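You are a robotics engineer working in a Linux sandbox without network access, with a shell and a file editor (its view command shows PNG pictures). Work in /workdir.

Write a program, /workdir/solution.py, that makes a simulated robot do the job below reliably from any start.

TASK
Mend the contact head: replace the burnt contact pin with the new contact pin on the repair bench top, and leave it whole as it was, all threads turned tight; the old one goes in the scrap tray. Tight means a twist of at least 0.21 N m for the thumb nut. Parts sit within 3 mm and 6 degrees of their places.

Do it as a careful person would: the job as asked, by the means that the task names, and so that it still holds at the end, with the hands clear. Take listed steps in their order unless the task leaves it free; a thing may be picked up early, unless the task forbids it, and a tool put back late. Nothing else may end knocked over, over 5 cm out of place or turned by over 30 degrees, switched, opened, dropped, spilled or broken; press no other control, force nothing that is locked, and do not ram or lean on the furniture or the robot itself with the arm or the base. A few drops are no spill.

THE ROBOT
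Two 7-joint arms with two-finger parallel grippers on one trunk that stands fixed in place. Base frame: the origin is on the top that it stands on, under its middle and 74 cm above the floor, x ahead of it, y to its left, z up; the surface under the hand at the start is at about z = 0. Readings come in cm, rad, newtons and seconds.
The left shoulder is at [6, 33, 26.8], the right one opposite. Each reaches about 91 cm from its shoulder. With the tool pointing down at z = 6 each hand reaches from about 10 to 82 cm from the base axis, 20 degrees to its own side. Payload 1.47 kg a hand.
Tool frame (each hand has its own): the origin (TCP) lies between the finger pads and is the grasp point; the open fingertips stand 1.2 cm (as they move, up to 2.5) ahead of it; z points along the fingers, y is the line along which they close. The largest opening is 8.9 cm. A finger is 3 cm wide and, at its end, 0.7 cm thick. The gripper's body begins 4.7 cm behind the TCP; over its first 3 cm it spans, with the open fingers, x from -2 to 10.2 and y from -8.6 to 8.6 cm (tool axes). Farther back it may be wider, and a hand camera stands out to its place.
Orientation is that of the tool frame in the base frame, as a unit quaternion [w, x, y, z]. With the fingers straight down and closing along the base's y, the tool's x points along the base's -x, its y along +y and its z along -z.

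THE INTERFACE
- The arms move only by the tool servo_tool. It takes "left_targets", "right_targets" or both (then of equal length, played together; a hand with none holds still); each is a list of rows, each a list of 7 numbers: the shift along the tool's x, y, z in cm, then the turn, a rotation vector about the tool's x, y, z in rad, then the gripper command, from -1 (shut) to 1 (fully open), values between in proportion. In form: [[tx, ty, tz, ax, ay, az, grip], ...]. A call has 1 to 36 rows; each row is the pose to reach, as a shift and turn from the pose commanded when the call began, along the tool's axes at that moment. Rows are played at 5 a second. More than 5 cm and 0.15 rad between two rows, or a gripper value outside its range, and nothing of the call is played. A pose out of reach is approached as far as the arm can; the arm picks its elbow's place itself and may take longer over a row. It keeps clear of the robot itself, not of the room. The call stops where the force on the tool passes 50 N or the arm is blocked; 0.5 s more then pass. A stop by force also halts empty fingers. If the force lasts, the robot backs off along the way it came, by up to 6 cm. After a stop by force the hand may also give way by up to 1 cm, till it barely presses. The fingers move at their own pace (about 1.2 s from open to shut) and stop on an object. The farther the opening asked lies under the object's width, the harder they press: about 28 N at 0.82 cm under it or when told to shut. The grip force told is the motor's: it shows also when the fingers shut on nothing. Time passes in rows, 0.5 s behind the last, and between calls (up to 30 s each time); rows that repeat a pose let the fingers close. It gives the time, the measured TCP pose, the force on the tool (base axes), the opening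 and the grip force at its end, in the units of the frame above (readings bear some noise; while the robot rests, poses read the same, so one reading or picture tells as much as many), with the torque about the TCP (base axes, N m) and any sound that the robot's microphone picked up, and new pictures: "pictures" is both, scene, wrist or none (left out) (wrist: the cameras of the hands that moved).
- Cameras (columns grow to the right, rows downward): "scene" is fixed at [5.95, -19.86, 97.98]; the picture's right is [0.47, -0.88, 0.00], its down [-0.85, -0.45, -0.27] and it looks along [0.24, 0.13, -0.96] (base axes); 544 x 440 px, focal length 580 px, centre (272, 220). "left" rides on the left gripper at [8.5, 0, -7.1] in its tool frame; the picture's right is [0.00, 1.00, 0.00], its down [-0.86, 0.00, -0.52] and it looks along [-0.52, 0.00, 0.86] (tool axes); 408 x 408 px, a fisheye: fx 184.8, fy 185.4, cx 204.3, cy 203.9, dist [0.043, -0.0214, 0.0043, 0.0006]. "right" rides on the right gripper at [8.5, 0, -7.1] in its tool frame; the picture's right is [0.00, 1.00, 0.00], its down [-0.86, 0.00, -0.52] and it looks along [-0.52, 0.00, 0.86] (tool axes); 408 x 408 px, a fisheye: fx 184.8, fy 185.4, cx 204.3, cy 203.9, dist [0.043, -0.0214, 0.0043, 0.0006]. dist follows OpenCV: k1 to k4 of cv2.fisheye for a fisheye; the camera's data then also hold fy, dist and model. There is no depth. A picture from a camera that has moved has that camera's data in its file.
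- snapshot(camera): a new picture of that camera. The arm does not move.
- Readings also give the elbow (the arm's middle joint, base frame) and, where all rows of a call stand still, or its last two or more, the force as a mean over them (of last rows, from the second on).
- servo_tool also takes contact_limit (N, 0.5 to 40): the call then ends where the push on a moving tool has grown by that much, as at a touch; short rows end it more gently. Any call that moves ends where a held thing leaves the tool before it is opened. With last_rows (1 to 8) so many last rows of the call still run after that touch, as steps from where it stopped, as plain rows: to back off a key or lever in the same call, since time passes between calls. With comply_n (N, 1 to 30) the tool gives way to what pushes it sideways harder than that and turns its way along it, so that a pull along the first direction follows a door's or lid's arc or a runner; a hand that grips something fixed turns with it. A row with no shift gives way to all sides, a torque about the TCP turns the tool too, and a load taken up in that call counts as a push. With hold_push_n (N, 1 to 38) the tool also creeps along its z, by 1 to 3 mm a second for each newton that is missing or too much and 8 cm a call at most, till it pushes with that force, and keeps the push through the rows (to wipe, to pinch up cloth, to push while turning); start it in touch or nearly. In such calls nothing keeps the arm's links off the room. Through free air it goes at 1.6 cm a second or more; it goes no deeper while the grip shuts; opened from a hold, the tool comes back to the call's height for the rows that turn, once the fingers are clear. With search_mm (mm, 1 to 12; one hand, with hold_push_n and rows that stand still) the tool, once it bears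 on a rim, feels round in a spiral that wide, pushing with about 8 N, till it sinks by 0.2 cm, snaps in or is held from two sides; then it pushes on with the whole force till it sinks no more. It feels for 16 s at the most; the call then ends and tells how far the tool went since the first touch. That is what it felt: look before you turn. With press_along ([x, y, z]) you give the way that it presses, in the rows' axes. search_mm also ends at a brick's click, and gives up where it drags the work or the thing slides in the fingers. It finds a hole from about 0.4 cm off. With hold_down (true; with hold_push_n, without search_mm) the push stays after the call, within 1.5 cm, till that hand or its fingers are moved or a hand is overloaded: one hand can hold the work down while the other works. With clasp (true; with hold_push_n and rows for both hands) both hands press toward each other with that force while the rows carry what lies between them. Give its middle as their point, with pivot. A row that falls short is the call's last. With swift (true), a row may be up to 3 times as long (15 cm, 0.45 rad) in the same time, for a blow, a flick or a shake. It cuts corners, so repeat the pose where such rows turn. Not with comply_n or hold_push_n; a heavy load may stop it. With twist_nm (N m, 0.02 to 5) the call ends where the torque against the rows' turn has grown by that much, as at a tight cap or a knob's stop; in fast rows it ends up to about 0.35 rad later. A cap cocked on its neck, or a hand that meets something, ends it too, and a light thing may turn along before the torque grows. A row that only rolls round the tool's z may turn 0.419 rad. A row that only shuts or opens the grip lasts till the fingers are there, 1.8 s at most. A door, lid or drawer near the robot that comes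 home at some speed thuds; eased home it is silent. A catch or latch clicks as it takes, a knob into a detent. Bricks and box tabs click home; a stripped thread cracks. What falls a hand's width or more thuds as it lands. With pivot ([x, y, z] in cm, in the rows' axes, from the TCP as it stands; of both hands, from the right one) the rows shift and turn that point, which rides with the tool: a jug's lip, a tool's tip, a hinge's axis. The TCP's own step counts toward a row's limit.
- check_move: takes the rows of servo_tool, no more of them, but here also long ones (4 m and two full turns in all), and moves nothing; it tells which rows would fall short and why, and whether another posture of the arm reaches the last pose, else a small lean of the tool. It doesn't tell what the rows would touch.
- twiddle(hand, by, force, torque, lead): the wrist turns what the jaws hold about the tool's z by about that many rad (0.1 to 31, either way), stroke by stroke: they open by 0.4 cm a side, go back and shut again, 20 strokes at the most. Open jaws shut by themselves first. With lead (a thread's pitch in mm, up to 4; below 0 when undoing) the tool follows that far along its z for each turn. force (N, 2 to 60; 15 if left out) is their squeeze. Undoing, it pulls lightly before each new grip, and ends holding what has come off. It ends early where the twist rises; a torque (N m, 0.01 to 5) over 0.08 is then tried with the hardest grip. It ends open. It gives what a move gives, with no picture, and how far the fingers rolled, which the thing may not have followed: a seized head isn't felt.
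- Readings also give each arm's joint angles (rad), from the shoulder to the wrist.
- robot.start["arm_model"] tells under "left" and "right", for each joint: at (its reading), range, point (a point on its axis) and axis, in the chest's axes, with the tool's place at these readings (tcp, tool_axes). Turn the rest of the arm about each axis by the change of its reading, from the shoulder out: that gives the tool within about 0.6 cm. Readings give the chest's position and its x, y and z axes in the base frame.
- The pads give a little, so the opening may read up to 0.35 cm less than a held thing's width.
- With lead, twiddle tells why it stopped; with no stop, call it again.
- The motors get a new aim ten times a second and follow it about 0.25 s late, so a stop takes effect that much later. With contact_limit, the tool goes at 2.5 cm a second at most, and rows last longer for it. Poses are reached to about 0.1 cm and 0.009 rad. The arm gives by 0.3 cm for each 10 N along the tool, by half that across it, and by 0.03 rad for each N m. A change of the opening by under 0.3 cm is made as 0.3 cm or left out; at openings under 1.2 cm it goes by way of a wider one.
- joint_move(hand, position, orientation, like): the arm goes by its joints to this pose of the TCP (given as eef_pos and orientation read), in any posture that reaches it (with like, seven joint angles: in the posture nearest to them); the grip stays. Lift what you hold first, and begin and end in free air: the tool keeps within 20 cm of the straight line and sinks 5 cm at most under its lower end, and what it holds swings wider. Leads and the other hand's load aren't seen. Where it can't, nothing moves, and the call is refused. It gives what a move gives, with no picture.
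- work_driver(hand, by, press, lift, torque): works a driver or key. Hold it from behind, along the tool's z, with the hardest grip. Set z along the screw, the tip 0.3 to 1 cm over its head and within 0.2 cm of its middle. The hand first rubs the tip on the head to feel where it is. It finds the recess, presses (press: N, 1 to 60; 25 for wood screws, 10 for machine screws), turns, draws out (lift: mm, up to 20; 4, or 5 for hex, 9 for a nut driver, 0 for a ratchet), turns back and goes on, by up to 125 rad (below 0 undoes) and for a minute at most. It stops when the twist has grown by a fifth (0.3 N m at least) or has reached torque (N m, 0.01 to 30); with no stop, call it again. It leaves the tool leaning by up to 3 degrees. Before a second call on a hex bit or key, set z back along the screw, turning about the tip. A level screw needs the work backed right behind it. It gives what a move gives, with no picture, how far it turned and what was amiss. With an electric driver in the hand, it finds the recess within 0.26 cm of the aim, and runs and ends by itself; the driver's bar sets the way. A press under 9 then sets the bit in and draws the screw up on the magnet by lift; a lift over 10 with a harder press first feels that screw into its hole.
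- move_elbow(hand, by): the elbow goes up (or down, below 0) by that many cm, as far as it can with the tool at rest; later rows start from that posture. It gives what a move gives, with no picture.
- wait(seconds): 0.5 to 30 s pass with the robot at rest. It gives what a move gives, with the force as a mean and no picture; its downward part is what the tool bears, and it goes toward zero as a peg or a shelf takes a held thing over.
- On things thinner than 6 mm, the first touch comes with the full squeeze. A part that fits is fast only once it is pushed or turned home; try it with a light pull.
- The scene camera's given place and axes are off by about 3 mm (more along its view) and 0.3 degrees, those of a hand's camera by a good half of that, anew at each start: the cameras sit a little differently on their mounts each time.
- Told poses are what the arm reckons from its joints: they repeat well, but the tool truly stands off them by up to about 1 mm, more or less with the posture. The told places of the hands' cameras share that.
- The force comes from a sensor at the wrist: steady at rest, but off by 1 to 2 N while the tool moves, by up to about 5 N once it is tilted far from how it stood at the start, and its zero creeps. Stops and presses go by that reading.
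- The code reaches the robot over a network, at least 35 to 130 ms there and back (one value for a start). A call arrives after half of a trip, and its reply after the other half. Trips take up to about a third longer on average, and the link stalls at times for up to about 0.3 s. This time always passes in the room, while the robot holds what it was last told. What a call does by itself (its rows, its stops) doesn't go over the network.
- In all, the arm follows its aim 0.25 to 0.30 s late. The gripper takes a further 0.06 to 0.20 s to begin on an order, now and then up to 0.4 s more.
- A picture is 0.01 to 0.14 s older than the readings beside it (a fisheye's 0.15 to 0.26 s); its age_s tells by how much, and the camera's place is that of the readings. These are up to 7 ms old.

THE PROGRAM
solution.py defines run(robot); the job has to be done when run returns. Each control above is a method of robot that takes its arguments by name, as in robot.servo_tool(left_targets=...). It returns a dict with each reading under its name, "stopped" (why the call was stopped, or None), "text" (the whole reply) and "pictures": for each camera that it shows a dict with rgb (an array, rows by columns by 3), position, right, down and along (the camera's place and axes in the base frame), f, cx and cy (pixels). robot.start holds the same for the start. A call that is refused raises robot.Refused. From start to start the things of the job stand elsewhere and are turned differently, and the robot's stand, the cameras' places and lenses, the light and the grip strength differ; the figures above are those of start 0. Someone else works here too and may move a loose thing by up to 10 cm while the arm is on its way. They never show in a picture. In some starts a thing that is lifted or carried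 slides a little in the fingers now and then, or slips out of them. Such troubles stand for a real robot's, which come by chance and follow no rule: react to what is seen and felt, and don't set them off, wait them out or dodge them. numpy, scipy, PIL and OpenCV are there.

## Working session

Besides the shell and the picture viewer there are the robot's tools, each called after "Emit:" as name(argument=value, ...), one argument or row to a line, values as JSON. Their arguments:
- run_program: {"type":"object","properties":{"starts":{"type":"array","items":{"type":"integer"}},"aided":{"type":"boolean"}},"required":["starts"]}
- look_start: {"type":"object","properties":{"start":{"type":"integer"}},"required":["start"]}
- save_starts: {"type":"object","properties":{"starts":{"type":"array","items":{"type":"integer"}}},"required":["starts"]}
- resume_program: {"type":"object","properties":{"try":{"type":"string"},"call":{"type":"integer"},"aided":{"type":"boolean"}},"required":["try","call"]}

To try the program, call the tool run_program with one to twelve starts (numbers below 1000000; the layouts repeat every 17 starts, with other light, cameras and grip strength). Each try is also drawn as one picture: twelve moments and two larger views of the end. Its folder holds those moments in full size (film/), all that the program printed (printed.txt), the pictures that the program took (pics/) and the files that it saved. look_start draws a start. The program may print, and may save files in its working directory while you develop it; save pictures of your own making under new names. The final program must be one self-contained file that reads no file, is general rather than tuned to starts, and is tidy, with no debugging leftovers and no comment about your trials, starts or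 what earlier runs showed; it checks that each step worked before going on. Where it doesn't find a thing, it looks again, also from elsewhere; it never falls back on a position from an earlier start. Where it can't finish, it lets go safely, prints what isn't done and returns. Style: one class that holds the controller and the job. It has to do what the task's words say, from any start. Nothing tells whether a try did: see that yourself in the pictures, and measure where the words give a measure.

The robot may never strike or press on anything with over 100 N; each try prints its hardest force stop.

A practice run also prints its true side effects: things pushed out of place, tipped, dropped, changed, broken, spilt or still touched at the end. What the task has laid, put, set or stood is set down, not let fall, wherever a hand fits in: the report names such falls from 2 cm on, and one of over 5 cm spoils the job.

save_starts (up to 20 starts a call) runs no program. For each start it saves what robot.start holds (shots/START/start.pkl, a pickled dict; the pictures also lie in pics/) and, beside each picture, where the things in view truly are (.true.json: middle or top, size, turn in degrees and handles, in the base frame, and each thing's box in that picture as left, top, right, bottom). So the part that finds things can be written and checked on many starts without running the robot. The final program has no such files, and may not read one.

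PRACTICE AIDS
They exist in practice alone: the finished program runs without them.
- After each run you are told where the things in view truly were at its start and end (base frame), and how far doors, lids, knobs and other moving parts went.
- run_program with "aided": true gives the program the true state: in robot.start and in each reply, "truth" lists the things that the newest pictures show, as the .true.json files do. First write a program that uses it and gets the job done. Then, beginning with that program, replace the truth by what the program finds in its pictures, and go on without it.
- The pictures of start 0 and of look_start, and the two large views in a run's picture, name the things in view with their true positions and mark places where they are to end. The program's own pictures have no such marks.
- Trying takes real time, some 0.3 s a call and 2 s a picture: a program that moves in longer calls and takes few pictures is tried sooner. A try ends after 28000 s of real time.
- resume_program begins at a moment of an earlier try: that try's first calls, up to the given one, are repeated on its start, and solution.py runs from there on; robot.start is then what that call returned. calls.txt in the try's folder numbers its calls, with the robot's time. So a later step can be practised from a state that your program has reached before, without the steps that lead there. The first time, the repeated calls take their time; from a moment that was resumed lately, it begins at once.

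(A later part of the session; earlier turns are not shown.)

```bash
cd /workdir && cat src/f_handle.py
```

```text
    # ------------------------------------------------------------------ taking hold of parts

    def grasp(self, part, heading, lean=0.0, aside=0.0, along=0.0):
        """One way to take a part where it lies: the tool's pose, the part's pose in the tool, and what it costs.

        The part is gripped aside of the pads' middle, and along its length from the usual place.
        """
        kind, axis = PARTS[part.name], part.pose[:3, 2]
        reversed_bar = not is_round(part.name) and np.cos(heading - yaw_of(part.pose)) < 0
        if is_round(part.name):
            tilt = np.arctan2(-axis[:2] @ direction(heading), axis[2])
        else:
            tilt = lean_of(part.pose) * (-1 if reversed_bar else 1)
        on_edge = not is_round(part.name) and abs(part.pose[2, 1]) > 0.85
        spot = np.array([0, 0, kind.level + along] if is_round(part.name) else [along, 0, kind.level])
        point, level = placed(part.pose, spot), kind.width / 2 if on_edge else spot[2]
        aligned = frame(*point, yaw=heading) @ frame(ry=-tilt) @ frame(yaw=np.pi * reversed_bar) @ frame(-spot[0], 0, -level)

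        def reach_below(depth, angle):
            return depth * abs(np.cos(angle)) + kind.width / 2 * abs(np.sin(angle)) * is_round(part.name)

        def corner_below(angle):
            return (PAD + np.sign(angle) * aside) * abs(np.sin(angle))

        if is_round(part.name):
            inset = (reach_below(kind.depth, tilt) - 0.15 - corner_below(lean)) / np.cos(lean)
        else:
            inset = kind.depth - 0.15 + 0.5 * abs(tilt - lean) + kind.width / 2 * abs(part.pose[2, 1]) * (not on_edge)
            inset = min(inset, (point[2] - 0.1 - corner_below(lean)) / np.cos(lean))
        tool = hand_pose(point[:2], point[2], heading, lean) @ frame(-aside, 0, inset - FINGERTIP)
        grip = np.linalg.inv(tool) @ aligned
        square = (axis[2] if is_round(part.name) else abs(axis[2])) > 0.998 and not lean and not aside and abs(along) < 2.2
        cost = 4 * max(0, 0.55 - min(inset, PAD - abs(aside))) + 0.25 * abs(along) + 0.5 * abs(lean)
        if not is_round(part.name) and part.grip is not None:
            cost += 3 * (grip[0, 0] * part.grip[0, 0] < 0)
        if part.name != "burnt pin":
            release = release_lean(grip)
            left = wrap(tilt - lean + release)
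            drop = inset * np.cos(release) + corner_below(release) - reach_below(level, left)
            cost += 4 * abs(left) + 2 * max(0, drop)
        return SimpleNamespace(tool=tool, grip=grip, cost=cost + 1.5 * (not square), square=square,
                               style=(lean, aside, along), usable=inset > 0.2)

    @staticmethod
    def headings(part):
        """The headings with which the jaws fit a part where it is."""
        if not is_round(part.name) or part.seated:
            return yaw_of(part.pose) + np.array([0, np.pi])
        if abs(part.pose[2, 2]) < 0.9:
            return np.arctan2(part.pose[1, 2], part.pose[0, 2]) + np.array([0, np.pi])
        return np.arange(16) * np.pi / 8

    def choose_grasp(self, part, headings):
        if part.seated:
            styles = [(0.0, 0.0, 0.0)]
        elif is_round(part.name):
            styles = product((0.0, -0.49, 0.49, 1.08), (0.0, -0.5, 0.5, -0.75, 0.75, -1.0, 1.0, -1.25, 1.25),
                             (0.0, -2.5) if "pin" in part.name and not stands(part.pose) else (0.0,))
        else:
            styles = product((0.0, -0.49, 0.49), (0.0,), (0.0, -2.0, 2.0, -4.0, 4.0, -6.0, 6.0, -8.0, 8.0))
        options = [self.grasp(part, heading, *style) for style in styles for heading in headings]
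        return self.choose([option for option in options if option.usable], f"the {part.name}", (part,))

    def reach_round(self, part, headings=None):
        """Put the open jaws round a part, after a look from above it and another from close by."""
        headings = headings or self.headings
        self.straighten()
        self.gap = PARTS[part.name].width + 1.5

        def plan():
            grasp = self.choose_grasp(part, headings(part))
            close = placed(part.pose, OUTLINES[part.name])[:, 2].max() + 1.2
            heights = [max(CARRY_Z, close)] + [close] * int(close < CARRY_Z - 2 and not part.seated)
            return grasp, [raised(grasp.tool, z - self.lowest(grasp.tool)) for z in heights]

        grasp = self.approach(part, plan)
        heading = min(headings(part), key=lambda angle: abs(wrap(angle - yaw_of(grasp.tool))))
        grasp = self.grasp(part, heading, *grasp.style)
        self.travel(raised(grasp.tool, max(0.6, min(self.aim[2, 3] - grasp.tool[2, 3], 20) - 0.3)))
        if not (self.move(raised(grasp.tool, 0.6), step=0.5, contact_limit=4) and self.move(grasp.tool, step=0.2, contact_limit=4)):
            if self.tool[2, 3] > grasp.tool[2, 3] + 0.3:
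                self.mishaps.append(grasp.tool)
                part.lost, part.balks = not part.seated, part.balks + 1
                raise InterruptedError(f"the fingers met something over the {part.name}")
            self.lift(0.1)
        return grasp

    def clasp(self, part, grasp):
        """Shut the jaws on a part and note how it lies in them."""
        self.set_gap(PARTS[part.name].width - 1.0 if grasp.square else 0.0)
        if not self.grips(part):
            self.mishaps.append(grasp.tool)
            part.lost = not part.seated
            raise InterruptedError(f"the jaws missed the {part.name}")
        shift = placed(np.linalg.inv(self.tool), grasp.tool[:3, 3]) * (1, 0, 1)
        part.grip, part.square = frame(*shift) @ grasp.grip, grasp.square
        if part.name == "new pin" and part.square:
            self.see_load(self.look(), part, (0.15, 0.05, 0, 0, 0, 0))

    def draw_off(self, part):
        """Lift a gripped part clear of where it is, by feel while it might catch on the head."""
        start, seated = self.aim, part.seated
        self.held, part.seated, part.balks = part, False, 0
        near_head = self.distance("head", self.head.pose, placed(part.pose, OUTLINES[part.name])).min() < 2.0
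        if not self.lift(max(1.5, (TOP_Z + 0.6 - self.lowest(start)) * near_head), step=0.3, contact_limit=6):
            self.move(start, step=0.3, contact_limit=6)
            self.let_go()
            self.mishaps.append(start)
            part.seated, part.lost = seated, not seated
            raise InterruptedError(f"the {part.name} is caught")

    def drag_free(self, part):
        """Press the shut fingertips lightly on a part that the jaws cannot get round, and drag it toward more room."""
        outline = placed(part.pose, OUTLINES[part.name])
        middle = outline.mean(0)
        top = outline[np.linalg.norm(outline - middle, axis=1) < 2.2, 2].max()

        def crowding(shift):
            rooms = [self.rooms(outline + 0.3 * UP + share * shift, (part,)) for share in (0.2, 0.5, 1.0)]
            return np.sum(1 / (np.maximum(rooms, 0) + 0.5))

        shift = min((np.r_[3.5 * direction(angle), 0] for angle in np.arange(12) * np.pi / 6), key=crowding)
        self.straighten()
        self.gap = 0.0
        options = [SimpleNamespace(tool=hand_pose(middle[:2] + 0.1 * shift[:2], top + FINGERTIP, heading), cost=0.0)
                   for heading in np.arange(16) * np.pi / 8]
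        self.travel(raised(self.choose(options, f"the {part.name}", (part,)).tool, 1.5))
        self.lift(-2.2, step=0.15, contact_limit=3)
        self.lift(-0.05)
        self.move(frame(*shift) @ self.aim, step=0.3, contact_limit=8)
        self.rise_clear()
        part.balks = 0
        self.seek(part)

    def take(self, part):
        if self.held:
            return
        if part.balks > 1 and not part.seated:
            self.drag_free(part)
        if part.seated and part.name == "nut":
            self.unscrew(part)
        else:
            self.clasp(part, self.reach_round(part))
        self.draw_off(part)

    def take_squarely(self, part):
        """Take a part so that it can be fitted; one that lies badly is first set down better."""
        for _ in range(6):
            self.take(part)
            if part.square:
                return
            self.park(part)
        raise RuntimeError(f"the {part.name} cannot be set upright")

    # ------------------------------------------------------------------ putting parts down

    def let_go(self):
        part, self.held = self.held, None
        part.pose = self.tool @ part.grip
        self.set_gap(PARTS[part.name].width + 1.3)

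    def set_down(self, part, tool):
        """Bring the held part down till it rests on what is under it with the tool at about this pose, and let go."""
        z = self.lowest(tool)
        self.travel(raised(tool, PARTS[part.name].slide + 0.9))
        for limit in (2.5, 4.0):
            self.lift(z - 0.8 - self.lowest(self.aim), step=0.15, contact_limit=limit)
            if self.lowest(self.tool) < z + 1.0:
                break
        if self.lowest(self.tool) > z + PARTS[part.name].slide + 0.3:
            self.mishaps.append(self.tool)
            raise InterruptedError(f"something lies under the {part.name}")
        self.let_go()
        part.pose = frame(*part.pose[:2, 3], z, yaw=yaw_of(part.pose))

    def parking_place(self, part):
        """The tool pose that sets the held part down on free bench, as upright as the hand can lean."""
        spots = self.grid(self.aim[:2, 3], 42.0)[::5, ::5].reshape(-1, 2)
        spare = np.minimum(self.spare_reach(self.hand, spots), self.spare_reach(self.worker, spots))
        spots, spare = spots[spare > 4], spare[spare > 4]
        margin = 4.5 if part.square else 7.0
        narrows = np.maximum(0, 12 - self.on_map(self.bench_map.tall, np.linspace(self.aim[:2, 3], spots, 12))).mean(0)
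        costs = (0.12 + 0.05 * narrows) * np.linalg.norm(spots - self.aim[:2, 3], axis=1)
        costs += 0.25 * np.maximum(0, 10 - spare)
        costs_with_room = costs + 2 * np.maximum(0, margin + 2 - self.rooms(np.insert(spots, 2, 0.5, 1)))
        lean = release_lean(part.grip)
        z = -self.lowest(hand_pose((0, 0), 0, 0, lean))
        options = []
        for index in np.argsort(costs_with_room)[:240:2]:
            azimuth = self.polar(frame(*spots[index]))[1]
            tools = [hand_pose(spots[index], z, azimuth + wrist, lean) for wrist in np.linspace(-2.1, 2.1, 9)]
            outlines = np.vstack([placed(tool @ part.grip, OUTLINES[part.name]) for tool in tools])
            rooms = self.rooms(outlines * (1, 1, 0) + 0.5 * UP).reshape(len(tools), -1).min(1)
            options += [SimpleNamespace(tool=tool, cost=costs[index] + 2 * max(0, margin - room))
                        for tool, room in zip(tools, rooms) if room > 1.0]
        return self.choose(options, f"a free place for the {part.name}").tool

    def park(self, part):
        """Set the held part down on free bench; a bar that is held by its thickness is then tipped onto its face."""
        on_edge = "bar" in part.name and self.read("finger_gap") < PARTS[part.name].width - 1.0
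        self.set_down(part, self.parking_place(part))
        if on_edge:
            self.lift(0.6)
            self.move(self.aim @ frame(y=4.0), step=0.3, contact_limit=6)
        self.lift(placed(part.pose, OUTLINES[part.name])[:, 2].max() + 4.0 - self.lowest(self.aim))
        if part.square:
            self.confirm(part)
        else:
            self.seek(part)

    def scrap(self, part):
        """Set the held pin down in the middle of the tray."""
        def plan():
            z = TRAY_FLOOR - self.lowest(hand_pose((0, 0), 0, 0))
            options = [SimpleNamespace(tool=hand_pose(self.tray.pose[:2, 3], z, heading), cost=0.0)
                       for heading in np.arange(16) * np.pi / 8]
            tool = self.choose(options, "the tray").tool
            return tool, [raised(tool, CARRY_Z), raised(tool, 5.0)]

        tool = self.approach(self.tray, plan)
        self.set_down(part, hand_pose(self.tray.pose[:2, 3], tool[2, 3], yaw_of(tool)))
        self.rise_clear()
        view = self.look()
        self.sight(self.tray, [view])
        if self.likeness([view], part.name, part.pose[None])[0] < 0.35:
            self.seek(part)
        if not self.in_tray(part):
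            raise InterruptedError(f"the {part.name} is not in the tray")

    def in_tray(self, part):
        middle = placed(np.linalg.inv(self.tray.pose) @ part.pose, 3.0 * UP)
        return part is not self.held and np.all(np.abs(middle) < (6.0, 4.5, 4.0))

    # ------------------------------------------------------------------ fitting parts

    def see_load(self, view, part, slack):
        """Measure how a part lies in the fingers; with slack in height, it may have slid down in them."""
        expected = view.tool @ part.grip
        slides = np.arange(0, PARTS[part.name].slide + 0.1, 0.35) if slack[2] else (0.0,)
        fits = [self.fit([view], part.name, raised(expected, -slide), slack) for slide in slides]
        pose, support = max(fits, key=lambda found: found[1] - 0.08 * abs(found[0][2, 3] - expected[2, 3]))
        if part.name == "nut" and slack[2] and abs(pose[2, 3] - expected[2, 3]) < 0.28:
            self.see_load(view, part, np.multiply(slack, (1, 1, 0, 1, 1, 1)))
        elif support > (0.55 if "pin" in part.name and slack[2] else 0.4):
            part.grip = np.linalg.inv(view.tool) @ pose

    def line_up(self, part, z, aside):
        """Hold the part with its foot at z over its seat, going by pictures that show both; aside is in the hand's axes."""
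        ends = [(0, 0, 0)] if is_round(part.name) else [(-STUD_X, 0, 0), (STUD_X, 0, 0)]
        for attempt in range(6):
            view = self.look()
            if part.name == "nut":
                self.see_load(view, part, (0.3, 0.05, 0.2, 0, 0.003, 0))
            elif "bar" in part.name:
                self.see_load(view, part, (0.3, 0.1, 0.2, 0.01, 0.03, 0.02))
            else:
                self.see_load(view, part, (0, 0, 0.2, 0, 0, 0))
            part.pose = view.tool @ part.grip
            if not self.sight(self.head, [view]):
                raise InterruptedError("the head is not where it was")
            seat, yaw = self.head.pose @ part.seat, yaw_of(part.pose)
            if not is_round(part.name):
                yaw += wrap(2 * (yaw_of(seat) - yaw)) / 2
            goal = frame(*seat[:2, 3], z, yaw=yaw) @ frame(*aside)
            miss = placed(goal, ends) - placed(part.pose, ends)
            across = np.linalg.norm(miss[:, :2], axis=1).max()
            if across > 1.2:
                raise InterruptedError("the head is not where it was")
            if np.abs(miss[:, 2]).max() < 0.2 and across < 0.04 + 0.01 * attempt:
                return
            self.move(goal @ np.linalg.inv(part.grip), step=0.5, contact_limit=5)

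    def insert(self, part, mouth, depth, margin, turns):
        """Lower the held part, in one of the turns(), from the height mouth into its seat at depth, or up to margin more."""
        def plan():
            xy = placed(self.head.pose, part.seat[:3, 3])[:2]
            options = [SimpleNamespace(tool=frame(*xy, depth, yaw=yaw) @ np.linalg.inv(part.grip),
                                       cost=0 if is_round(part.name) else 5 * index) for index, yaw in enumerate(turns())]
            tool = self.choose(options, f"the place of the {part.name}").tool
            return tool, [raised(tool, CARRY_Z - depth)]

        self.travel(raised(self.approach(self.head, plan), CARRY_Z - depth))
        for aside in ((0, 0), (0, 0), (0.12, 0), (-0.12, 0), (0, 0.08), (0, -0.08), (0.24, 0), (-0.24, 0), (0.36, 0), (-0.36, 0)):
            self.line_up(part, mouth + 0.5, aside)
            for limit in (2.5, 4.0):
                self.lift(depth - 0.45 - (self.tool @ part.grip)[2, 3], step=0.15, contact_limit=limit)
                height = (self.tool @ part.grip)[2, 3]
                if height < depth + margin:
                    part.seated = True
                    self.let_go()
                    self.note(self.head, self.head.pose)
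                    return
            self.lift(mouth + 0.7 - height, step=0.3)
        self.park(part)
        raise InterruptedError(f"the {part.name} does not go into its place")

    def refit(self, part):
        """Put a held pin or bar in its place on the head."""
        mouth, margin = (DISC_Z + 0.6, 1.3) if "pin" in part.name else (TOP_Z, 0.25)
        self.insert(part, mouth, part.seat[2, 3], margin, lambda: yaw_of(self.head.pose) + np.array([0, np.pi]))
        self.rise_clear()
        views = self.look_round(part.pose[:2, 3], 15.0, (-0.8, 0.8))
        if not (views and self.sight(self.head, views) and self.shows_seated(views, part)):
            part.seated = False
            self.seek(part)
            if not part.seated:
                raise InterruptedError(f"the {part.name} did not stay in its place")

    def shows_seated(self, views, part):
        pose, support = self.fit(views, part.name, part.pose, (0.2, 0.2, 0.1, 0, 0, 0.02), (3, 2, 1.5))
        return support + self.likeness(views, part.name, pose[None])[0] > 0.6 and apart(pose, part.pose)[0] < 0.4
```

```bash
cd /workdir && cat src/g_job.py; cat dev/tail.py
```

```text
    # ------------------------------------------------------------------ the thumb nuts

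    def stroke_range(self, nut):
        """The widest run of wrist angles through which the hand can turn on a nut."""
        pose = self.head.pose @ nut.seat
        radius, azimuth, _ = self.polar(pose)
        limit = WRIST_RANGE if radius > 18 else 2.0
        assembly = [thing for thing in self.things if thing.seated or thing is self.head]
        runs = [[]]
        for wrist in np.linspace(-limit, limit, 19):
            if self.rooms(self.hand_points(hand_pose(pose[:2, 3], 10.0, azimuth + wrist), loaded=False), assembly).min() > 0.5:
                runs[-1].append(wrist)
            else:
                runs.append([])
        run = max(runs, key=len)
        if len(run) < 4:
            raise RuntimeError("there is no room to turn a nut")
        return run[0], run[-1]

    def stroke_start(self, nut, end):
        """The heading at one end of the strokes on a nut, as a list of one."""
        return [self.polar(self.head.pose @ nut.seat)[1] + self.stroke_range(nut)[end]]

    def stroke(self, nut, wrist, squeeze=0.8, **options):
        """Grip the nut and turn it, following its thread, till the wrist is at the angle; True if a twist stopped that."""
        start = self.wrist()
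        self.gap = PARTS["nut"].width - squeeze
        rise = (wrist - start) / (2 * np.pi) * PITCH * (nut.turns > 0 or wrist > start)
        self.roll(wrist - start, rise + 0.03 * (wrist > start), **options)
        if not self.grips(nut):
            raise InterruptedError("the jaws missed the nut")
        nut.turns += (self.wrist() - start) / (2 * np.pi)
        self.note(self.head, self.head.pose)
        return "torque" in (self.reading["stopped"] or "")

    def swing_back(self, nut, wrist):
        """Open the jaws, turn the hand without the nut, and centre it on the stud again."""
        self.gap = PARTS["nut"].width + 1.1
        self.roll(wrist - self.wrist())
        goal = self.grasp(nut, yaw_of(self.aim)).tool
        if apart(goal, self.aim)[0] > 0.05:
            self.move(goal)

    def comes_off(self, rest):
        """Pull lightly on the gripped nut; rest is the upward force of the open hand."""
        start = self.tool[2, 3]
        for _ in range(12):
            if self.read("ft_force")[2] < rest - 3.0:
                return False
            if self.tool[2, 3] > start + 0.45:
                return True
            self.lift(0.08, hold=2)
        return False

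    def unscrew(self, nut):
        """Turn a nut off its thread; it ends in the jaws, just over its place."""
        self.reach_round(nut, lambda _: self.stroke_start(nut, 0))
        first, last = self.stroke_range(nut)
        for _ in range(int(2 * np.pi * 2 * THREAD_TURNS / (last - first))):
            rest = self.read("ft_force")[2]
            self.stroke(nut, last)
            if nut.turns > THREAD_TURNS - 1:
                self.clasp(nut, self.grasp(nut, yaw_of(self.aim)))
                if self.comes_off(rest):
                    return
            self.swing_back(nut, first)
        raise InterruptedError("the nut does not come off")

    def screw_on(self, nut):
        """Run a held nut down its thread, then turn it with the hardest grip till it takes the twist and the pads slide."""
        nut.turns = THREAD_TURNS
        self.insert(nut, STUD_TOP, nut.seat[2, 3] + THREAD_TURNS * PITCH + 0.05, 0.4, lambda: self.stroke_start(nut, 1))
        first, last = self.stroke_range(nut)
        end = max(first, last - 3.0)
        for _ in range(int(2 * np.pi * 2 * THREAD_TURNS / (last - first))):
            self.swing_back(nut, last)
            if self.stroke(nut, first, twist_nm=0.1):
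                if nut.turns > 2.0:
                    raise InterruptedError("the nut binds on its thread")
                self.swing_back(nut, last)
                if self.stroke(nut, (last + end) / 2, squeeze=3.0, step=0.1, twist_nm=TWIST):
                    self.roll(end - self.wrist(), step=0.1)
                    self.set_gap(PARTS["nut"].width + 1.3)
                    nut.turns = 0.0
                    self.rise_clear()
                    self.note(self.head, self.head.pose)
                    self.confirm(self.head)
                    return
        nut.turns = THREAD_TURNS - 2
        raise InterruptedError("the nut does not get tight")

    # ------------------------------------------------------------------ the job

    def carry(self, part, take, put):
        """Take a part and put it somewhere; when something goes wrong, get clear, find the part and begin again."""
        for attempt in range(8):
            try:
                if attempt:
                    if not self.held:
                        self.set_gap(PARTS[part.name].width + 1.5)
                    self.rise_clear()
                if part.lost:
                    self.seek(part)
                take(part)
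                put(part)
                return
            except InterruptedError as trouble:
                print(f"{trouble}; trying again")
            except RuntimeError as trouble:
                if self.held or part.seated or self.hand != self.worker:
                    raise
                print(f"{trouble}; trying the other arm")
                self.fetch(part)
        if not (put == self.scrap and self.in_tray(part)):
            raise RuntimeError(f"the {part.name} cannot be handled")

    def fetch(self, part):
        """Have the other arm find a part and set it down where the working arm gets to it."""
        self.straighten()
        self.work_with(other_hand(self.worker))
        self.look()
        part.lost = True
        self.carry(part, self.take, self.park)
        self.straighten()
        self.work_with(self.worker)

    def inspect(self, parts):
        """What the pictures show to be wrong with the finished head."""
        views = self.look_round(self.head.pose[:2, 3], 17.0, (-1.6, 0.0, 1.6))
        if not views or not self.sight(self.head, views):
            return ["check the head"]
        faults = [f"seat the {part.name}" for part in parts if not self.shows_seated(views, part)]
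        return faults + ["fit three sound pins"] * int(self.pin_colours(views).min() < 0.3)

    def mend(self):
        new_pin = self.survey()
        nuts = [self.add("nut", frame(x, 0, 7.4), seated=True) for x in (-STUD_X, STUD_X)]
        clamp = self.add("clamp bar", frame(0, 0, 6.6), seated=True)
        guide = self.add("guide bar", frame(0, 0, 5.6), seated=True)
        burnt = self.add("burnt pin", new_pin.seat, seated=True)
        self.note(self.head, self.head.pose)
        steps = [(f"take off the {part.name}", part, self.take, self.park) for part in (*nuts, clamp, guide)]
        steps += [("put the burnt pin in the tray", burnt, self.take, self.scrap)]
        steps += [(f"fit the {part.name}", part, self.take_squarely, self.refit) for part in (new_pin, guide, clamp)]
        steps += [("screw the nut tight", nut, self.take_squarely, self.screw_on) for nut in nuts]
        for index, (_, part, take, put) in enumerate(steps):
            self.undone = [step[0] for step in steps[index:]]
            self.carry(part, take, put)
        self.undone = ["check the head"]
        self.undone = self.inspect([clamp, *nuts])

    def withdraw(self):
        """Set down whatever is held, on free bench or else right below, and take the hand clear."""
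        try:
            if self.held:
                self.park(self.held)
        except (RuntimeError, InterruptedError):
            part, self.held = self.held, None
            if part:
                self.lift(-self.aim[2, 3], step=0.3, contact_limit=3)
        self.set_gap(min(FULL_GAP, self.read("finger_gap") + 1.3))
        self.lift(max(0.5, 20.0 - self.aim[2, 3]))

    def run(self):
        try:
            self.mend()
        except (RuntimeError, InterruptedError, self.robot.Refused) as trouble:
            print(f"stopped: {trouble}")
        self.withdraw()
        print("not done: " + "; ".join(self.undone) if self.undone else "the contact head is mended")


def run(robot):
    ContactHeadRepair(robot).run()


# ---- development logging
import pickle, traceback, re, time as _time
DROPS=__DROPS__
def _p6(T):
    import warnings; warnings.simplefilter('ignore')
    return '[%.2f %.2f %.2f|yaw %.1f tilt %.1f]'%(*T[:3,3],np.degrees(yaw_of(T)),np.degrees(np.arccos(np.clip(T[2,2],-1,1))))
class _Spy:
    def __init__(s,robot):
        s._r=robot; s.start=robot.start; s.Refused=robot.Refused; s.f=open('trace.txt','w'); s.log=[]; s.job=None; s.n=0; s.last=robot.start; s.tag=[]; s.seen={}
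        s.rng=np.random.default_rng(int(np.asarray(robot.start['pictures']['scene']['rgb']).sum())+DROPS[2] if DROPS else 0)
        s.plan={int(k):s.rng.uniform(*DROPS[3]) for k in s.rng.choice(DROPS[0],DROPS[1],replace=False)} if DROPS else {}
        s.step=-1; s.checks=0; s.w('plan',s.plan)
    def w(s,*a): s.f.write('  '*len(s.tag)+' '.join(map(str,a))+'\n'); s.f.flush()
    def sabotage(s,kw):
        j=s.job
        if not(j.held and s.step in s.plan): return None
        key=j.hand+'_targets'; rows=kw[key]; last=np.zeros(3)
        for i,r in enumerate(rows):
            s.plan[s.step]-=np.linalg.norm(np.array(r[:3])-last); last=np.array(r[:3])
            if s.plan[s.step]<0:
                del s.plan[s.step]; g=2*(PARTS[j.held.name].width+1.0)/FULL_GAP-1
                new=rows[:i]+[[*r[:6],g] for r in rows[i:i+4]]
                o=dict(s._r.servo_tool(**{key:new})); s.w('   INJECTED DROP',j.held.name); print('injected drop',j.held.name,'step',s.step,o[j.hand+'_eef_pos'])
                o['stopped']='the held thing left the tool'; return o
    def __getattr__(s,name):
        def call(**kw):
            o=s.sabotage(kw) if name=='servo_tool' else None
            try:
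                if o is None: o=getattr(s._r,name)(**kw)
            except s.Refused as e: s.w('REFUSED',name,e); print('REFUSED',name,e); raise
            s.n+=1; h=s.job.hand
            if name=='snapshot':
                t=o.get('truth',[]); t=t['things'] if isinstance(t,dict) else t; l=s.last; j=s.job
                s.log.append(dict(tag='/'.join(s.tag[-2:]),cam=o['pictures'][kw['camera']],truth=t,hand=h,p=l[h+'_eef_pos'],q=l[h+'_orientation'],gap=l[h+'_finger_gap'],mount=j.mounts[h].copy(),call=s.n,held=j.held and j.held.name,grip=j.held and j.held.grip,things=[(x.name,x.pose,x.seated,x.seat) for x in j.things]))
                s.w('#%d PIC %d'%(s.n,len(s.log)-1))
                for x in t:
                    if 'centre' in x:
                        k=(x['name'],); v=(x['centre'],x['yaw'] if 'bar' in x['name'] or 'body' in x['name'] or 'nut' in x['name'] else 0,x['tilt'])
                        old=s.seen.setdefault(k,[])
                        if not any(np.abs(np.array(v[0])-u[0]).max()<.15 and abs(v[1]-u[1])<1.5 and abs(v[2]-u[2])<1.5 for u in old[-4:]):
                            old.append(v); s.w('   TRUE',x['name'],*v,x['foot_top_z'])
            elif name=='check_move':
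                s.checks+=1
                if 'every row' not in o['text']: s.w('#%d'%s.n,name,re.sub(r'row \d+(, \d+)* \(','(',o.get('text',''))[26:170])
            elif h+'_eef_pos' in o:
                s.last=o
                if name!='wait' or s.tag[-1:]!=['look']:
                    s.w('#%d %.0f'%(s.n,o['clock']),name[:5],len(kw.get(h+'_targets',[])),o[h+'_eef_pos'],'F',o[h+'_ft_force'],'Tz',o[h+'_wrist_torque'][2],'gap',o[h+'_finger_gap'],o[h+'_grasp_force'],'J5-7 %.1f %.1f %.2f'%tuple(o[h+'_joint angles'][4:]),re.sub(r'stopped in|; the commanded.*|the force on the tool ','',o['stopped'] or ''),*[(k,v) for k,v in o.items() if not k.startswith(('left','right','chest','truth','pict','text','clock','stopped'))])
            return o
        return call
def _wrap(spy,name,show):
    f=getattr(ContactHeadRepair,name)
    def g(self,*a,**k):
        if name=='carry' and 'fetch' not in spy.tag: spy.step+=1
        if show: spy.w('>',name,*[x.name for x in a if isinstance(x,SimpleNamespace) and hasattr(x,'name')])
        spy.tag.append(name)
        try: r=f(self,*a,**k)
        except (InterruptedError,RuntimeError) as e:
            if not hasattr(e,'told'): e.told=1; spy.w('!!',e)
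            raise
        finally: spy.tag.pop()
        if name=='fit_resting' or name=='fit' and not {'locate','see_load','fit_resting'}&set(spy.tag): spy.w('  fit',a[1],_p6(r[0]),'%.2f'%r[1],*(['mount',self.mounts[self.hand][:3].round(3),np.degrees(self.mounts[self.hand][3:]).round(2)] if len(a)>5 else []))
        if name=='locate': spy.w('  located',None if r is None else _p6(r))
        if name=='choose_grasp': spy.w('  grasp',np.round(r.style,2),'heading %.0f cost %.1f'%(np.degrees(yaw_of(r.tool)),r.cost),r.square,'awk %.1f'%self.awkwardness(r.tool,(a[0],)))
        if name=='see_load': spy.w('  grip',_p6(a[1].grip@frame(rx=np.pi)))
        if name in('pin_colours','comes_off'): spy.w('  =',name,np.round(np.asarray(r,float),3))
        if name=='shows_seated': spy.w('  seated',a[1].name,r,'like %.2f'%self.likeness(a[0],a[1].name,a[1].pose[None])[0])
        if name=='stroke': spy.w('  turns %.2f'%a[0].turns)
        return r
    setattr(ContactHeadRepair,name,g)
def run(robot):
    spy=_Spy(robot); job=spy.job=ContactHeadRepair(spy); t0=_time.time()
    for n in 'look fit fit_resting shows_seated locate choose_grasp see_load pin_colours stroke comes_off'.split(): _wrap(spy,n,False)
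    for n in 'survey fetch drag_free carry seek reach_round draw_off park scrap line_up insert unscrew screw_on refit inspect withdraw'.split(): _wrap(spy,n,True)
    try: job.run()
    except Exception: print(traceback.format_exc()[-900:])
    finally:
        pickle.dump(spy.log,open('log.pkl','wb')); print('calls',spy.n,'checks',spy.checks,'pics',len(spy.log),'clock',spy.last['clock'],'real',round(_time.time()-t0))
        if job.bench_map is not None: pickle.dump(vars(job.bench_map),open('map.pkl','wb'))
```

```bash
cd /workdir && cat src/b_vision.py src/c_search.py; ./build.sh "([0,1,2,3,4,4,5,5,6,7,8,9],3,2,(1,40))"; cp -r src dev/src_028
```

```text
    # ------------------------------------------------------------------ pictures

    def make_view(self, picture, tool=None, gap=None):
        """A picture with its camera, its colours relative to the bench's, and a mask of usable pixels."""
        view = SimpleNamespace(
            told=(np.array(picture["position"], float),
                  np.array([picture[axis] for axis in ("right", "down", "along")], float)),
            focal=np.array([picture["f"], picture.get("fy", picture["f"])]),
            centre=np.array([picture["cx"], picture["cy"]]),
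            dist=picture["dist"] if picture.get("model") == "fisheye" else None, tool=tool)
        self.correct(view, np.zeros(6) if tool is None else self.mounts[self.hand])
        rgb = np.asarray(picture["rgb"], np.float32)
        view.mask = np.ones(rgb.shape[:2], np.uint8)
        if view.dist is not None:
            rows, columns = np.indices(view.mask.shape)
            view.mask[(np.hypot(columns - view.centre[0], rows - view.centre[1]) > 200) | (rows > 312)] = 0
        if tool is not None:
            self.mask_fingers(view, gap)
        smooth = cv2.GaussianBlur(rgb, (0, 0), 1.0) + 2
        bench = self.bench_colour(view, smooth)
        view.image = (rgb + 2) / bench
        view.classes = self.classify(smooth / bench)
        return view

    @staticmethod
    def correct(view, mount):
        """Apply a shift and turn, in the camera's axes, to the told place of a camera."""
        position, axes = view.told
        view.position = position + mount[:3] @ axes
        view.axes = Rotation.from_rotvec(mount[3:]).as_matrix() @ axes

    @staticmethod
    def project(view, points):
        local = (points - view.position) @ view.axes.T
        if view.dist is None:
            scale = 1 / np.maximum(local[..., 2], 1e-3)
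        else:
            radius = np.hypot(local[..., 0], local[..., 1]) + 1e-9
            angle = np.minimum(np.arctan2(radius, local[..., 2]), 1.5)
            scale = angle * np.polyval([*view.dist[::-1], 1], angle ** 2) / radius
        return view.centre + view.focal * local[..., :2] * scale[..., None]

    def mask_fingers(self, view, gap):
        tip = 1.2 + (FINGERTIP - 1.2) * np.sqrt(ramp(gap, FULL_GAP, 3.5))
        for side in (-1, 1):
            for width, front in ((1.0, tip + 0.3), (1.6, tip - 1.4), (3.0, tip - 4.2)):
                corners = [(x, side * y, z) for x in (-1.6, 1.2) for y in (gap / 2 - 0.05, gap / 2 + width)
                           for z in (-4.5, front)]
                pixels = self.project(view, placed(view.tool, corners)).round().astype(np.int32)
                cv2.fillConvexPoly(view.mask, cv2.convexHull(pixels), 0)

    @staticmethod
    def sample(layer, pixels):
        pixels = np.clip(pixels, -9, 9999).astype(np.float32)
        return cv2.remap(layer, pixels[..., 0], pixels[..., 1], cv2.INTER_LINEAR)

    def bench_colour(self, view, smooth):
        """The bench's colour in a view; its tint is the commonest greenish one in views from high up."""
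        spots = np.stack(np.meshgrid(np.arange(0, 60, 0.7), np.arange(-45, 45, 0.7), [0.0]), -1)[:, :, 0]
        pixels = self.project(view, spots)
        colours = np.log(self.sample(smooth, pixels)[self.sample(view.mask, pixels) > 0])
        tints = colours[:, [0, 2]] - colours[:, [1]]
        known = self.tints.setdefault("scene" if view.tool is None else self.hand, [])

        def near(tint, radius):
            distance = np.linalg.norm(tints - tint, axis=1)
            return distance <= max(radius, np.quantile(distance, 0.02))

        if view.position[2] > SURVEY_Z or not known:
            likely = (np.abs(tints.sum(1) + 0.2) < 0.07) & (colours[:, 1] > 3.7)
            tint = np.median(tints[likely] if likely.sum() > 50 else tints, axis=0)
            for radius in (0.05, 0.04, 0.03, 0.03):
                tint = tints[near(tint, radius)].mean(0)
            known.append(tint)
        tint = np.median(known, axis=0)
        return np.exp(np.median(colours[near(tint, 0.03), 1]) + np.insert(tint, 1, 0)).astype(np.float32)

    @staticmethod
    def classify(relative):
        """How much each pixel looks like each material, from 0 to 1."""
        red, light, blue = np.moveaxis(np.log(relative), -1, 0)
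        red, blue = red - light, blue - light
        grey = ramp(red + blue, 0.04, 0.11) * ramp(red, 0.35, 0.2)
        classes = {
            "bench": ramp(np.hypot(red, blue), 0.075, 0.04) * ramp(light, -0.85, -0.65) * ramp(light, 0.55, 0.4),
            "green": ramp(blue, -0.04, -0.1) * ramp(red, 0.05, 0.0),
            "light": ramp(light, 0.0, 0.25) * ramp(red, 0.02, 0.06),
            "steel": ramp(red, 0.025, 0.055) * ramp(red, 0.25, 0.15) * ramp(blue, -0.1, -0.05) * ramp(light, -0.75, -0.5),
            "dark": np.maximum(ramp(light, -0.6, -0.85) * ramp(blue, -0.3, -0.15) * ramp(red, 0.5, 0.3),
                               grey * ramp(light, -0.1, -0.28)),
            "gold": ramp(red - blue, 0.3, 0.65) * ramp(blue, -0.15, -0.35) * ramp(red, 0.03, 0.13) * ramp(red, 0.75, 0.55),
            "red": ramp(red, 0.4, 0.7) * ramp(blue, -0.4, -0.2),
        }
        classes["lime"] = classes["green"] * (0.45 + 0.55 * ramp(light - blue, 0.08, 0.25))
        classes["burnt"] = np.maximum(classes["gold"], classes["dark"])
        return {name: layer.astype(np.float32) for name, layer in classes.items()}

    # ------------------------------------------------------------------ fitting shapes to edges

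    @staticmethod
    def entry(body, origin, rays):
        """How far along each ray it enters a convex solid; infinite where it misses."""
        slope = rays @ body.normals.T
        crossing = (body.offsets - body.normals @ origin) / np.where(np.abs(slope) < 1e-9, 1e-9, slope)
        near = np.where(slope < -1e-9, crossing, -np.inf).max(1)
        far = np.where(slope >= -1e-9, crossing, np.inf).min(1)
        return np.where(near < far, near, np.inf)

    def visible_edges(self, view, shape, pose):
        """The edge points of a shape that the view shows: place, outward step and colour of each."""
        eye = placed(np.linalg.inv(pose), view.position)
        bodies = [body for body in shape if body.shows != "hole"]
        found = []
        for body in shape:
            if body.shows == "nothing":
                continue
            sight = body.points - eye
            front_a, front_b = (sight * body.faces_a).sum(1) < 0, (sight * body.faces_b).sum(1) < 0
            shown = front_a != front_b if body.shows in ("outline", "skyline") else front_b
            points, sight = body.points[shown], sight[shown]
            outward = body.faces_a[shown] + (body.faces_b[shown] if body.shows == "outline" else 0)
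            along = np.cross(body.faces_a[shown], body.faces_b[shown])
            across = unit(np.cross(along, sight))
            across *= np.sign((across * outward).sum(1))[:, None]
            clear = self.sample(view.mask, self.project(view, placed(pose, np.vstack([points, eye])))[None])[0, :-1] > 0
            for other in bodies:
                if other is not body:
                    depth = self.entry(other, eye, sight + 0.12 * across)
                    merges = other.colour == body.colour and body.shows == "outline"
                    clear &= np.isinf(depth) if merges else depth > 0.97
            found += [(point, step, body.colour) for point, step in zip(points[clear], across[clear])]
        return found

    def match_edges(self, view, shape, pose, reach):
        """Look up to reach pixels to both sides of each edge point for the edge in the picture."""
        found = self.visible_edges(view, shape, pose)
        points, steps = (np.array([edge[k] for edge in found]).reshape(-1, 3) for k in (0, 1))
        pixels = self.project(view, placed(pose, points))
        normals = unit(self.project(view, placed(pose, points + 0.01 * steps)) - pixels)
        offsets = np.arange(-reach - 1, reach + 1.01, 0.25)
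        spots = (pixels[:, None, None] + normals[:, None, None] * offsets[:, None, None]
                 + (normals[:, ::-1] * (1, -1))[:, None, None] * np.array([-0.8, 0, 0.8])[:, None])
        profile = np.stack([map_coordinates(view.image[..., k], (spots[..., 1], spots[..., 0]), order=1).mean(2)
                            for k in range(3)], -1)
        change = profile[:, :-6] - profile[:, 6:]
        weights = np.array([CONTRAST.get(edge[2], (0, 0, 0)) for edge in found]).reshape(-1, 3)
        level = change.mean(2, keepdims=True)
        any_change = np.linalg.norm(level / 1.7 + 2.0 * (change - level), axis=2)
        strength = np.where(weights.any(1)[:, None], np.einsum("nsc,nc->ns", change, weights), any_change)
        offsets = offsets[3:-3]
        peak = (strength[:, 1:-1] >= strength[:, :-2]) & (strength[:, 1:-1] > strength[:, 2:])
        best = (strength[:, 1:-1] * peak * np.exp(-0.5 * (offsets[1:-1] / reach) ** 2)).argmax(1) + 1
        before, top, after = (strength[np.arange(len(best)), best + k] for k in (-1, 0, 1))
        shift = offsets[best] + 0.25 * np.clip(0.5 * (after - before) / np.maximum(2 * top - before - after, 1e-6), -1, 1)
        weight = ramp(top, 0.025, 0.1) * peak[np.arange(len(best)), best - 1]
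        return SimpleNamespace(view=view, points=points, normals=normals, weight=weight,
                               pixels=pixels + normals * shift[:, None])

    def fit(self, views, name, pose, slack, reaches=(5, 3, 2, 1.5), mount_slack=(0,) * 6):
        """Move a shape until its edges lie on the pictures' edges.

        slack is how far the pose may be off along and about level axes turned like it, mount_slack the
        same for the camera's mount; zero fixes a value. Returns the pose and the share of edge points that agree.
        """
        spread = np.r_[slack, mount_slack]
        free = np.flatnonzero(spread)
        values = np.r_[np.zeros(6), self.mounts[self.hand]]
        calibrating = any(mount_slack)
        level = frame(*pose[:3, 3], yaw=yaw_of(pose))
        tilt = np.linalg.inv(level) @ pose

        def posed(trial):
            return level @ frame(*trial[:6]) @ tilt

        def errors(matches, trial):
            if calibrating:
                for view in views:
                    self.correct(view, trial[6:])
            moved = posed(trial)
            return np.concatenate([((self.project(m.view, placed(moved, m.points)) - m.pixels) * m.normals).sum(1)
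                                   for m in matches])

        for reach in reaches:
            matches = [self.match_edges(view, SHAPES[name], posed(values), reach) for view in views]
            trust = np.concatenate([match.weight for match in matches])
            if len(trust) < 8:
                return pose, 0.0
            error = errors(matches, values)
            slopes = np.stack([(errors(matches, values + 1e-4 * np.eye(12)[k]) - error) / 1e-4 for k in free], 1)
            step = np.zeros(len(free))
            for scale in np.geomspace(reach, max(0.3, reach / 5), 6):
                weighted = slopes.T * trust / (1 + ((error + slopes @ step) / scale) ** 2) / 0.5
                step = -np.linalg.solve(weighted @ slopes + np.diag(spread[free] ** -2.0),
                                        weighted @ error + values[free] / spread[free] ** 2)
            values[free] += step
            error = errors(matches, values)
        if calibrating:
            self.mounts[self.hand] = values[6:]
        tolerance = 0.8 if self.mounts[self.hand].any() else 1.8
        return posed(values), float(np.mean((np.abs(error) < tolerance) * (trust > 0.25)))

    # ------------------------------------------------------------------ searching

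    @staticmethod
    def grid(centre, radius):
        steps = np.arange(-round(radius / CELL), round(radius / CELL) + 1) * CELL
        return np.stack(np.meshgrid(steps, steps), -1) + centre

    def evidence(self, views, material, points):
        """For a table of points: how much each looks like the material, and in how many views it is seen."""
        looks, seen = np.zeros((2, *points.shape[:2]), np.float32)
        for view in views:
            pixels = self.project(view, points)
            shown = self.sample(view.mask, pixels) > 0
            looks += shown * self.sample(view.classes[material], pixels)
            seen += shown
        return looks / np.maximum(seen, 1), seen

    def blanked(self, view, outlines):
        """The view without the bulky things on the bench map and the things that the sets of points outline."""
        mask = view.mask.copy()
        if self.tray:
            columns, rows = self.project(view, self.bench_map.bulk).round().astype(int).clip(0, len(mask) - 1).T
            mask[rows, columns] = 0
            mask = np.minimum(view.mask, cv2.morphologyEx(mask, cv2.MORPH_OPEN, np.ones((5, 5))))
        for points in outlines:
            hull = cv2.convexHull(self.project(view, points).round().astype(np.int32))
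            cv2.polylines(cv2.fillConvexPoly(mask, hull, 0), [hull], True, 0, 3)
        return SimpleNamespace(**{**vars(view), "mask": mask})

    def search(self, views, patches, centre, radius, z=0.0, count=3):
        """The likeliest places and turns of a thing, best first, as (score, pose)."""
        span = max(np.hypot(p.half[0] + abs(p.x), p.half[1]) + p.band[1] for p in patches)
        grid, local = self.grid(centre, radius + span), self.grid((0.0, 0.0), span)
        layers = [self.evidence(views, area.material, np.insert(grid, 2, z + area.z, 2))[0] for area in patches]
        turns = [0.0]
        if any(any(area.half) or area.x for area in patches):
            turns = np.arange(0, 2 * np.pi if any(area.x for area in patches) else np.pi, np.pi / 36)
        scores = np.zeros((len(turns), *grid.shape[:2]), np.float32)
        for score, yaw in zip(scores, turns):
            turned = local @ frame(yaw=yaw)[:2, :2]
            for area, layer in zip(patches, layers):
                distance = np.linalg.norm(np.maximum(np.abs(turned - (area.x, 0)) - area.half, 0), axis=2)
                kernel = ((distance >= area.band[0]) & (distance <= area.band[1])).astype(np.float32)
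                score += area.weight * cv2.filter2D(layer, -1, kernel / kernel.sum())
        best = np.where(np.linalg.norm(grid - centre, axis=2) <= radius, scores.max(0), -1)
        if self.tray:
            best[self.on_map(self.bench_map.tall, grid) < 0] = -1
        found = []
        for _ in range(count):
            row, column = np.unravel_index(best.argmax(), best.shape)
            found.append((best[row, column], frame(*grid[row, column], z, yaw=turns[scores[:, row, column].argmax()])))
            best[np.linalg.norm(grid - grid[row, column], axis=2) < max(2.0, span / 2)] = -1
        return found

    def without_others(self, views, thing, head_top=False):
        """The views without the parts that look like the thing, and if asked without the top of the head."""
        kinds = {"nut": ("nut", "burnt"), "new pin": ("pin",), "burnt pin": ("nut", "pin")}.get(thing.name, ())
        outlines = [placed(other.pose, OUTLINES[other.name]) for other in self.things
                    if other is not thing and any(kind in other.name for kind in kinds)]
        if head_top:
            outlines.append(placed(self.head.pose, SHAPES["head"][2].points[::3]).repeat(2, 0))
            outlines[-1][::2, 2] = DISC_Z
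        return [self.blanked(view, outlines) for view in views]

    def fit_resting(self, views, name, guess):
        """Fit a thing that is at rest near a guess; a bar also one hole along each way, as it fits nearly as well there."""
        slack = (1, 1, 0 if name == "tray" else 0.04, 0, 0, 0.1)
        shifts = SOCKET_X if "bar" in name else (0.0,)
        return max((self.fit(views, name, guess @ frame(x), slack) for x in shifts), key=lambda found: found[1])

    def find(self, views, thing, centre, radius):
        """The pose of a thing that stands upright on the bench within the radius, or None."""
        views = self.without_others(views, thing, head_top=thing.name in PARTS)
        best, best_merit = None, 0.0
        for score, guess in self.search(views, PATCHES[thing.name], np.asarray(centre), radius):
            if score > 0.5:
                pose, support = self.fit_resting(views, thing.name, guess)
                if support > {"tray": 0.3, "new pin": 0.35}.get(thing.name, 0.55) and score + support > best_merit:
                    best, best_merit = pose, score + support
        return best

    def relief(self, part):
        """A map, in steps of 1 mm from the bench map's corner, of how high the things stand that can bear a part."""
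        solids = [placed(thing.pose, body.points) for thing in self.things for body in BODIES[thing.name]
                  if thing is not part and not thing.lost and (thing.seated or not is_round(thing.name))]
        clutter = (self.bench_map.low < -0.4) & (self.bench_map.tall > 0)
        heights = cv2.resize(np.float32(CLUTTER_Z) * clutter, None, fx=CELL * 10, fy=CELL * 10, interpolation=cv2.INTER_NEAREST)
        for points in sorted(solids, key=lambda points: points[:, 2].max()):
            cells = ((points[:, :2] - self.bench_map.corner) * 10).round().astype(np.int32)
            cv2.fillConvexPoly(heights, cv2.convexHull(cells), points[:, 2].max())
        return heights

    def likeness(self, views, name, poses):
        """For each of a stack of poses: how much the pictures look like the part inside its outline and not round it."""
        edges = np.vstack([np.c_[body.points, body.faces_a, body.faces_b] for body in BODIES[name]])
        outside = self.distance(name, np.eye(4), edges[:, :3] + 0.3 * (edges[:, 3:6] + edges[:, 6:])) > 0.2
        points, faces_a, faces_b = np.hsplit(edges[outside], 3)
        spread = np.arange(len(points))[:, None] % 5 / 4
        sums = np.zeros((2, 2, len(poses)))
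        for view in views:
            sight = points - (view.position - poses[:, None, :3, 3]) @ poses[:, :3, :3]
            which, edge = np.nonzero((sight * faces_a).sum(2) * (sight * faces_b).sum(2) < 0)
            across = unit(np.cross(np.cross(faces_a, faces_b)[edge], sight[which, edge]))
            across *= np.sign((across * (faces_a + faces_b)[edge]).sum(1, keepdims=True))
            for total, step in zip(sums, (-0.2 - 0.2 * spread, 0.35 + 0.5 * spread)):
                spots = np.einsum("nij,nj->ni", poses[which, :3, :3], points[edge] + step[edge] * across) + poses[which, :3, 3]
                pixels = self.project(view, spots).T[::-1]
                seen = map_coordinates(view.mask, pixels, order=0)
                looks = seen * map_coordinates(view.classes[PARTS[name].material], pixels, order=1)
                total += [np.bincount(which, weights, len(poses)) for weights in (looks, seen)]
        inside, around = sums[:, 0] / np.maximum(sums[:, 1], 0.5 * np.bincount(which, minlength=len(poses)) + 1)
        return inside - around

    def settle(self, views, name, relief, guess, tilt, play, roll):
        """Let a part rest near a guess in many ways, narrowing them down to the one that suits the pictures best.

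        In each it rocks from the tilt, by up to the play, till its middle lies lowest.
        """
        middle = np.array([0, 0, OUTLINES[name][:, 2].max() / 2])
        outline = np.vstack([OUTLINES[name], OUTLINES[name][::2] * (1, 0.3, 1)]) - middle
        rocked = Rotation.from_rotvec(np.outer(tilt + np.arange(-play, play + 0.01, 0.05), (0, 1, 0))).as_matrix()

        def at_rest(trials):
            yawed, rolled = (Rotation.from_euler(axis, trials[:, k:k + 1]).as_matrix()[:, None] for axis, k in (("z", 2), ("x", 3)))
            turns = yawed @ rocked @ rolled
            points = (outline @ turns.transpose(0, 1, 3, 2)).reshape(-1, len(outline), 3)
            cells = (points[..., :2] + trials[:, None, :2].repeat(len(rocked), 0) - self.bench_map.corner) * 10
            heights = (self.sample(relief, cells) - points[..., 2]).max(1).reshape(len(trials), -1)
            poses = np.tile(np.eye(4), (len(trials), 1, 1))
            poses[:, :3, :3] = turns[np.arange(len(trials)), heights.argmin(1)]
            poses[:, :3, 3] = np.c_[trials[:, :2], heights.min(1)] - poses[:, :3, :3] @ middle
            return poses

        spread = np.array([1.0, 1.0, 3.0, 0.0] if is_round(name) else [1.5, 1.5, 0.15, 0.3])
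        random = np.random.default_rng(0)
        trials = [*guess[:2, 3], yaw_of(guess), roll] + spread * random.normal(size=(300, 4))
        for shrink in np.geomspace(0.4, 0.04, 7):
            best = trials[np.argsort(-self.likeness(views, name, at_rest(trials)))[:10]]
            trials = np.vstack([best, best.repeat(9, 0) + shrink * np.minimum(spread, 1) * random.normal(size=(90, 4))])
        return at_rest(best[:1] + [[0, 0, turn, 0] for turn in ((0, np.pi) if np.sin(tilt) > 0.1 else (0,))])

    def locate(self, views, part, centre, radius):
        """The pose of a part that may lie any way up on the bench or on other things, or None."""
        name, kind = part.name, PARTS[part.name]
        views, relief = self.without_others(views, part), self.relief(part)
        blob = [patch(kind.material, 0.8, 1.0, (0, kind.width / 2.2)), patch(kind.material, 0.8, -1.0, (2.1, 2.8))]
        guesses = []
        for score, guess in sorted((found for z in (0.0, PLATE_Z, 3.3, DISC_Z, 7.4) for found in self.search(
                views, PATCHES[name] if "bar" in name else blob, centre, radius, z)), key=lambda found: -found[0]):
            if score > 0.15 and len(guesses) < 6 and all(apart(grounded(guess), grounded(other))[0] > 1.5 for other in guesses):
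                guesses.append(guess)
        poses = [pose for guess in guesses for way in kind.rests for pose in self.settle(views, name, relief, guess, *way)]
        poses += [raised(self.head.pose @ part.seat, rise) for rise in (0.0, 0.75, 1.8, 2.8)]
        scores = self.likeness(views, name, np.array(poses))
        best, best_merit = None, 0.85
        for index in np.argsort(-scores)[:10]:
            pose = grounded(poses[index]) if stands(poses[index]) else poses[index]
            level = (placed(pose, OUTLINES[name])[:, 2].min() < 0.1
                     and any(pose[2, :3] @ (-np.sin(tilt), 0, np.cos(tilt)) > 0.9995 for tilt, _, _ in kind.rests))
            slack = (0.5, 0.5, 0.04, 0, 0, 0.15) if level else (0.5, 0.5, 0.3, 0.1, 0.1, 0.15)
            pose, support = self.fit(views, name, pose, slack, (4, 3, 3, 2, 2, 1.5))
            merit = support + min(self.likeness(views, name, pose[None])[0], scores[index]) - 0.1 * (not level)
            merit -= 0.3 * (is_round(name) and self.on_map(self.bench_map.low, pose[None, :2, 3])[0] < -0.5)
            if merit > best_merit:
                best, best_merit = pose, merit
        return best

1632 solution.py
```

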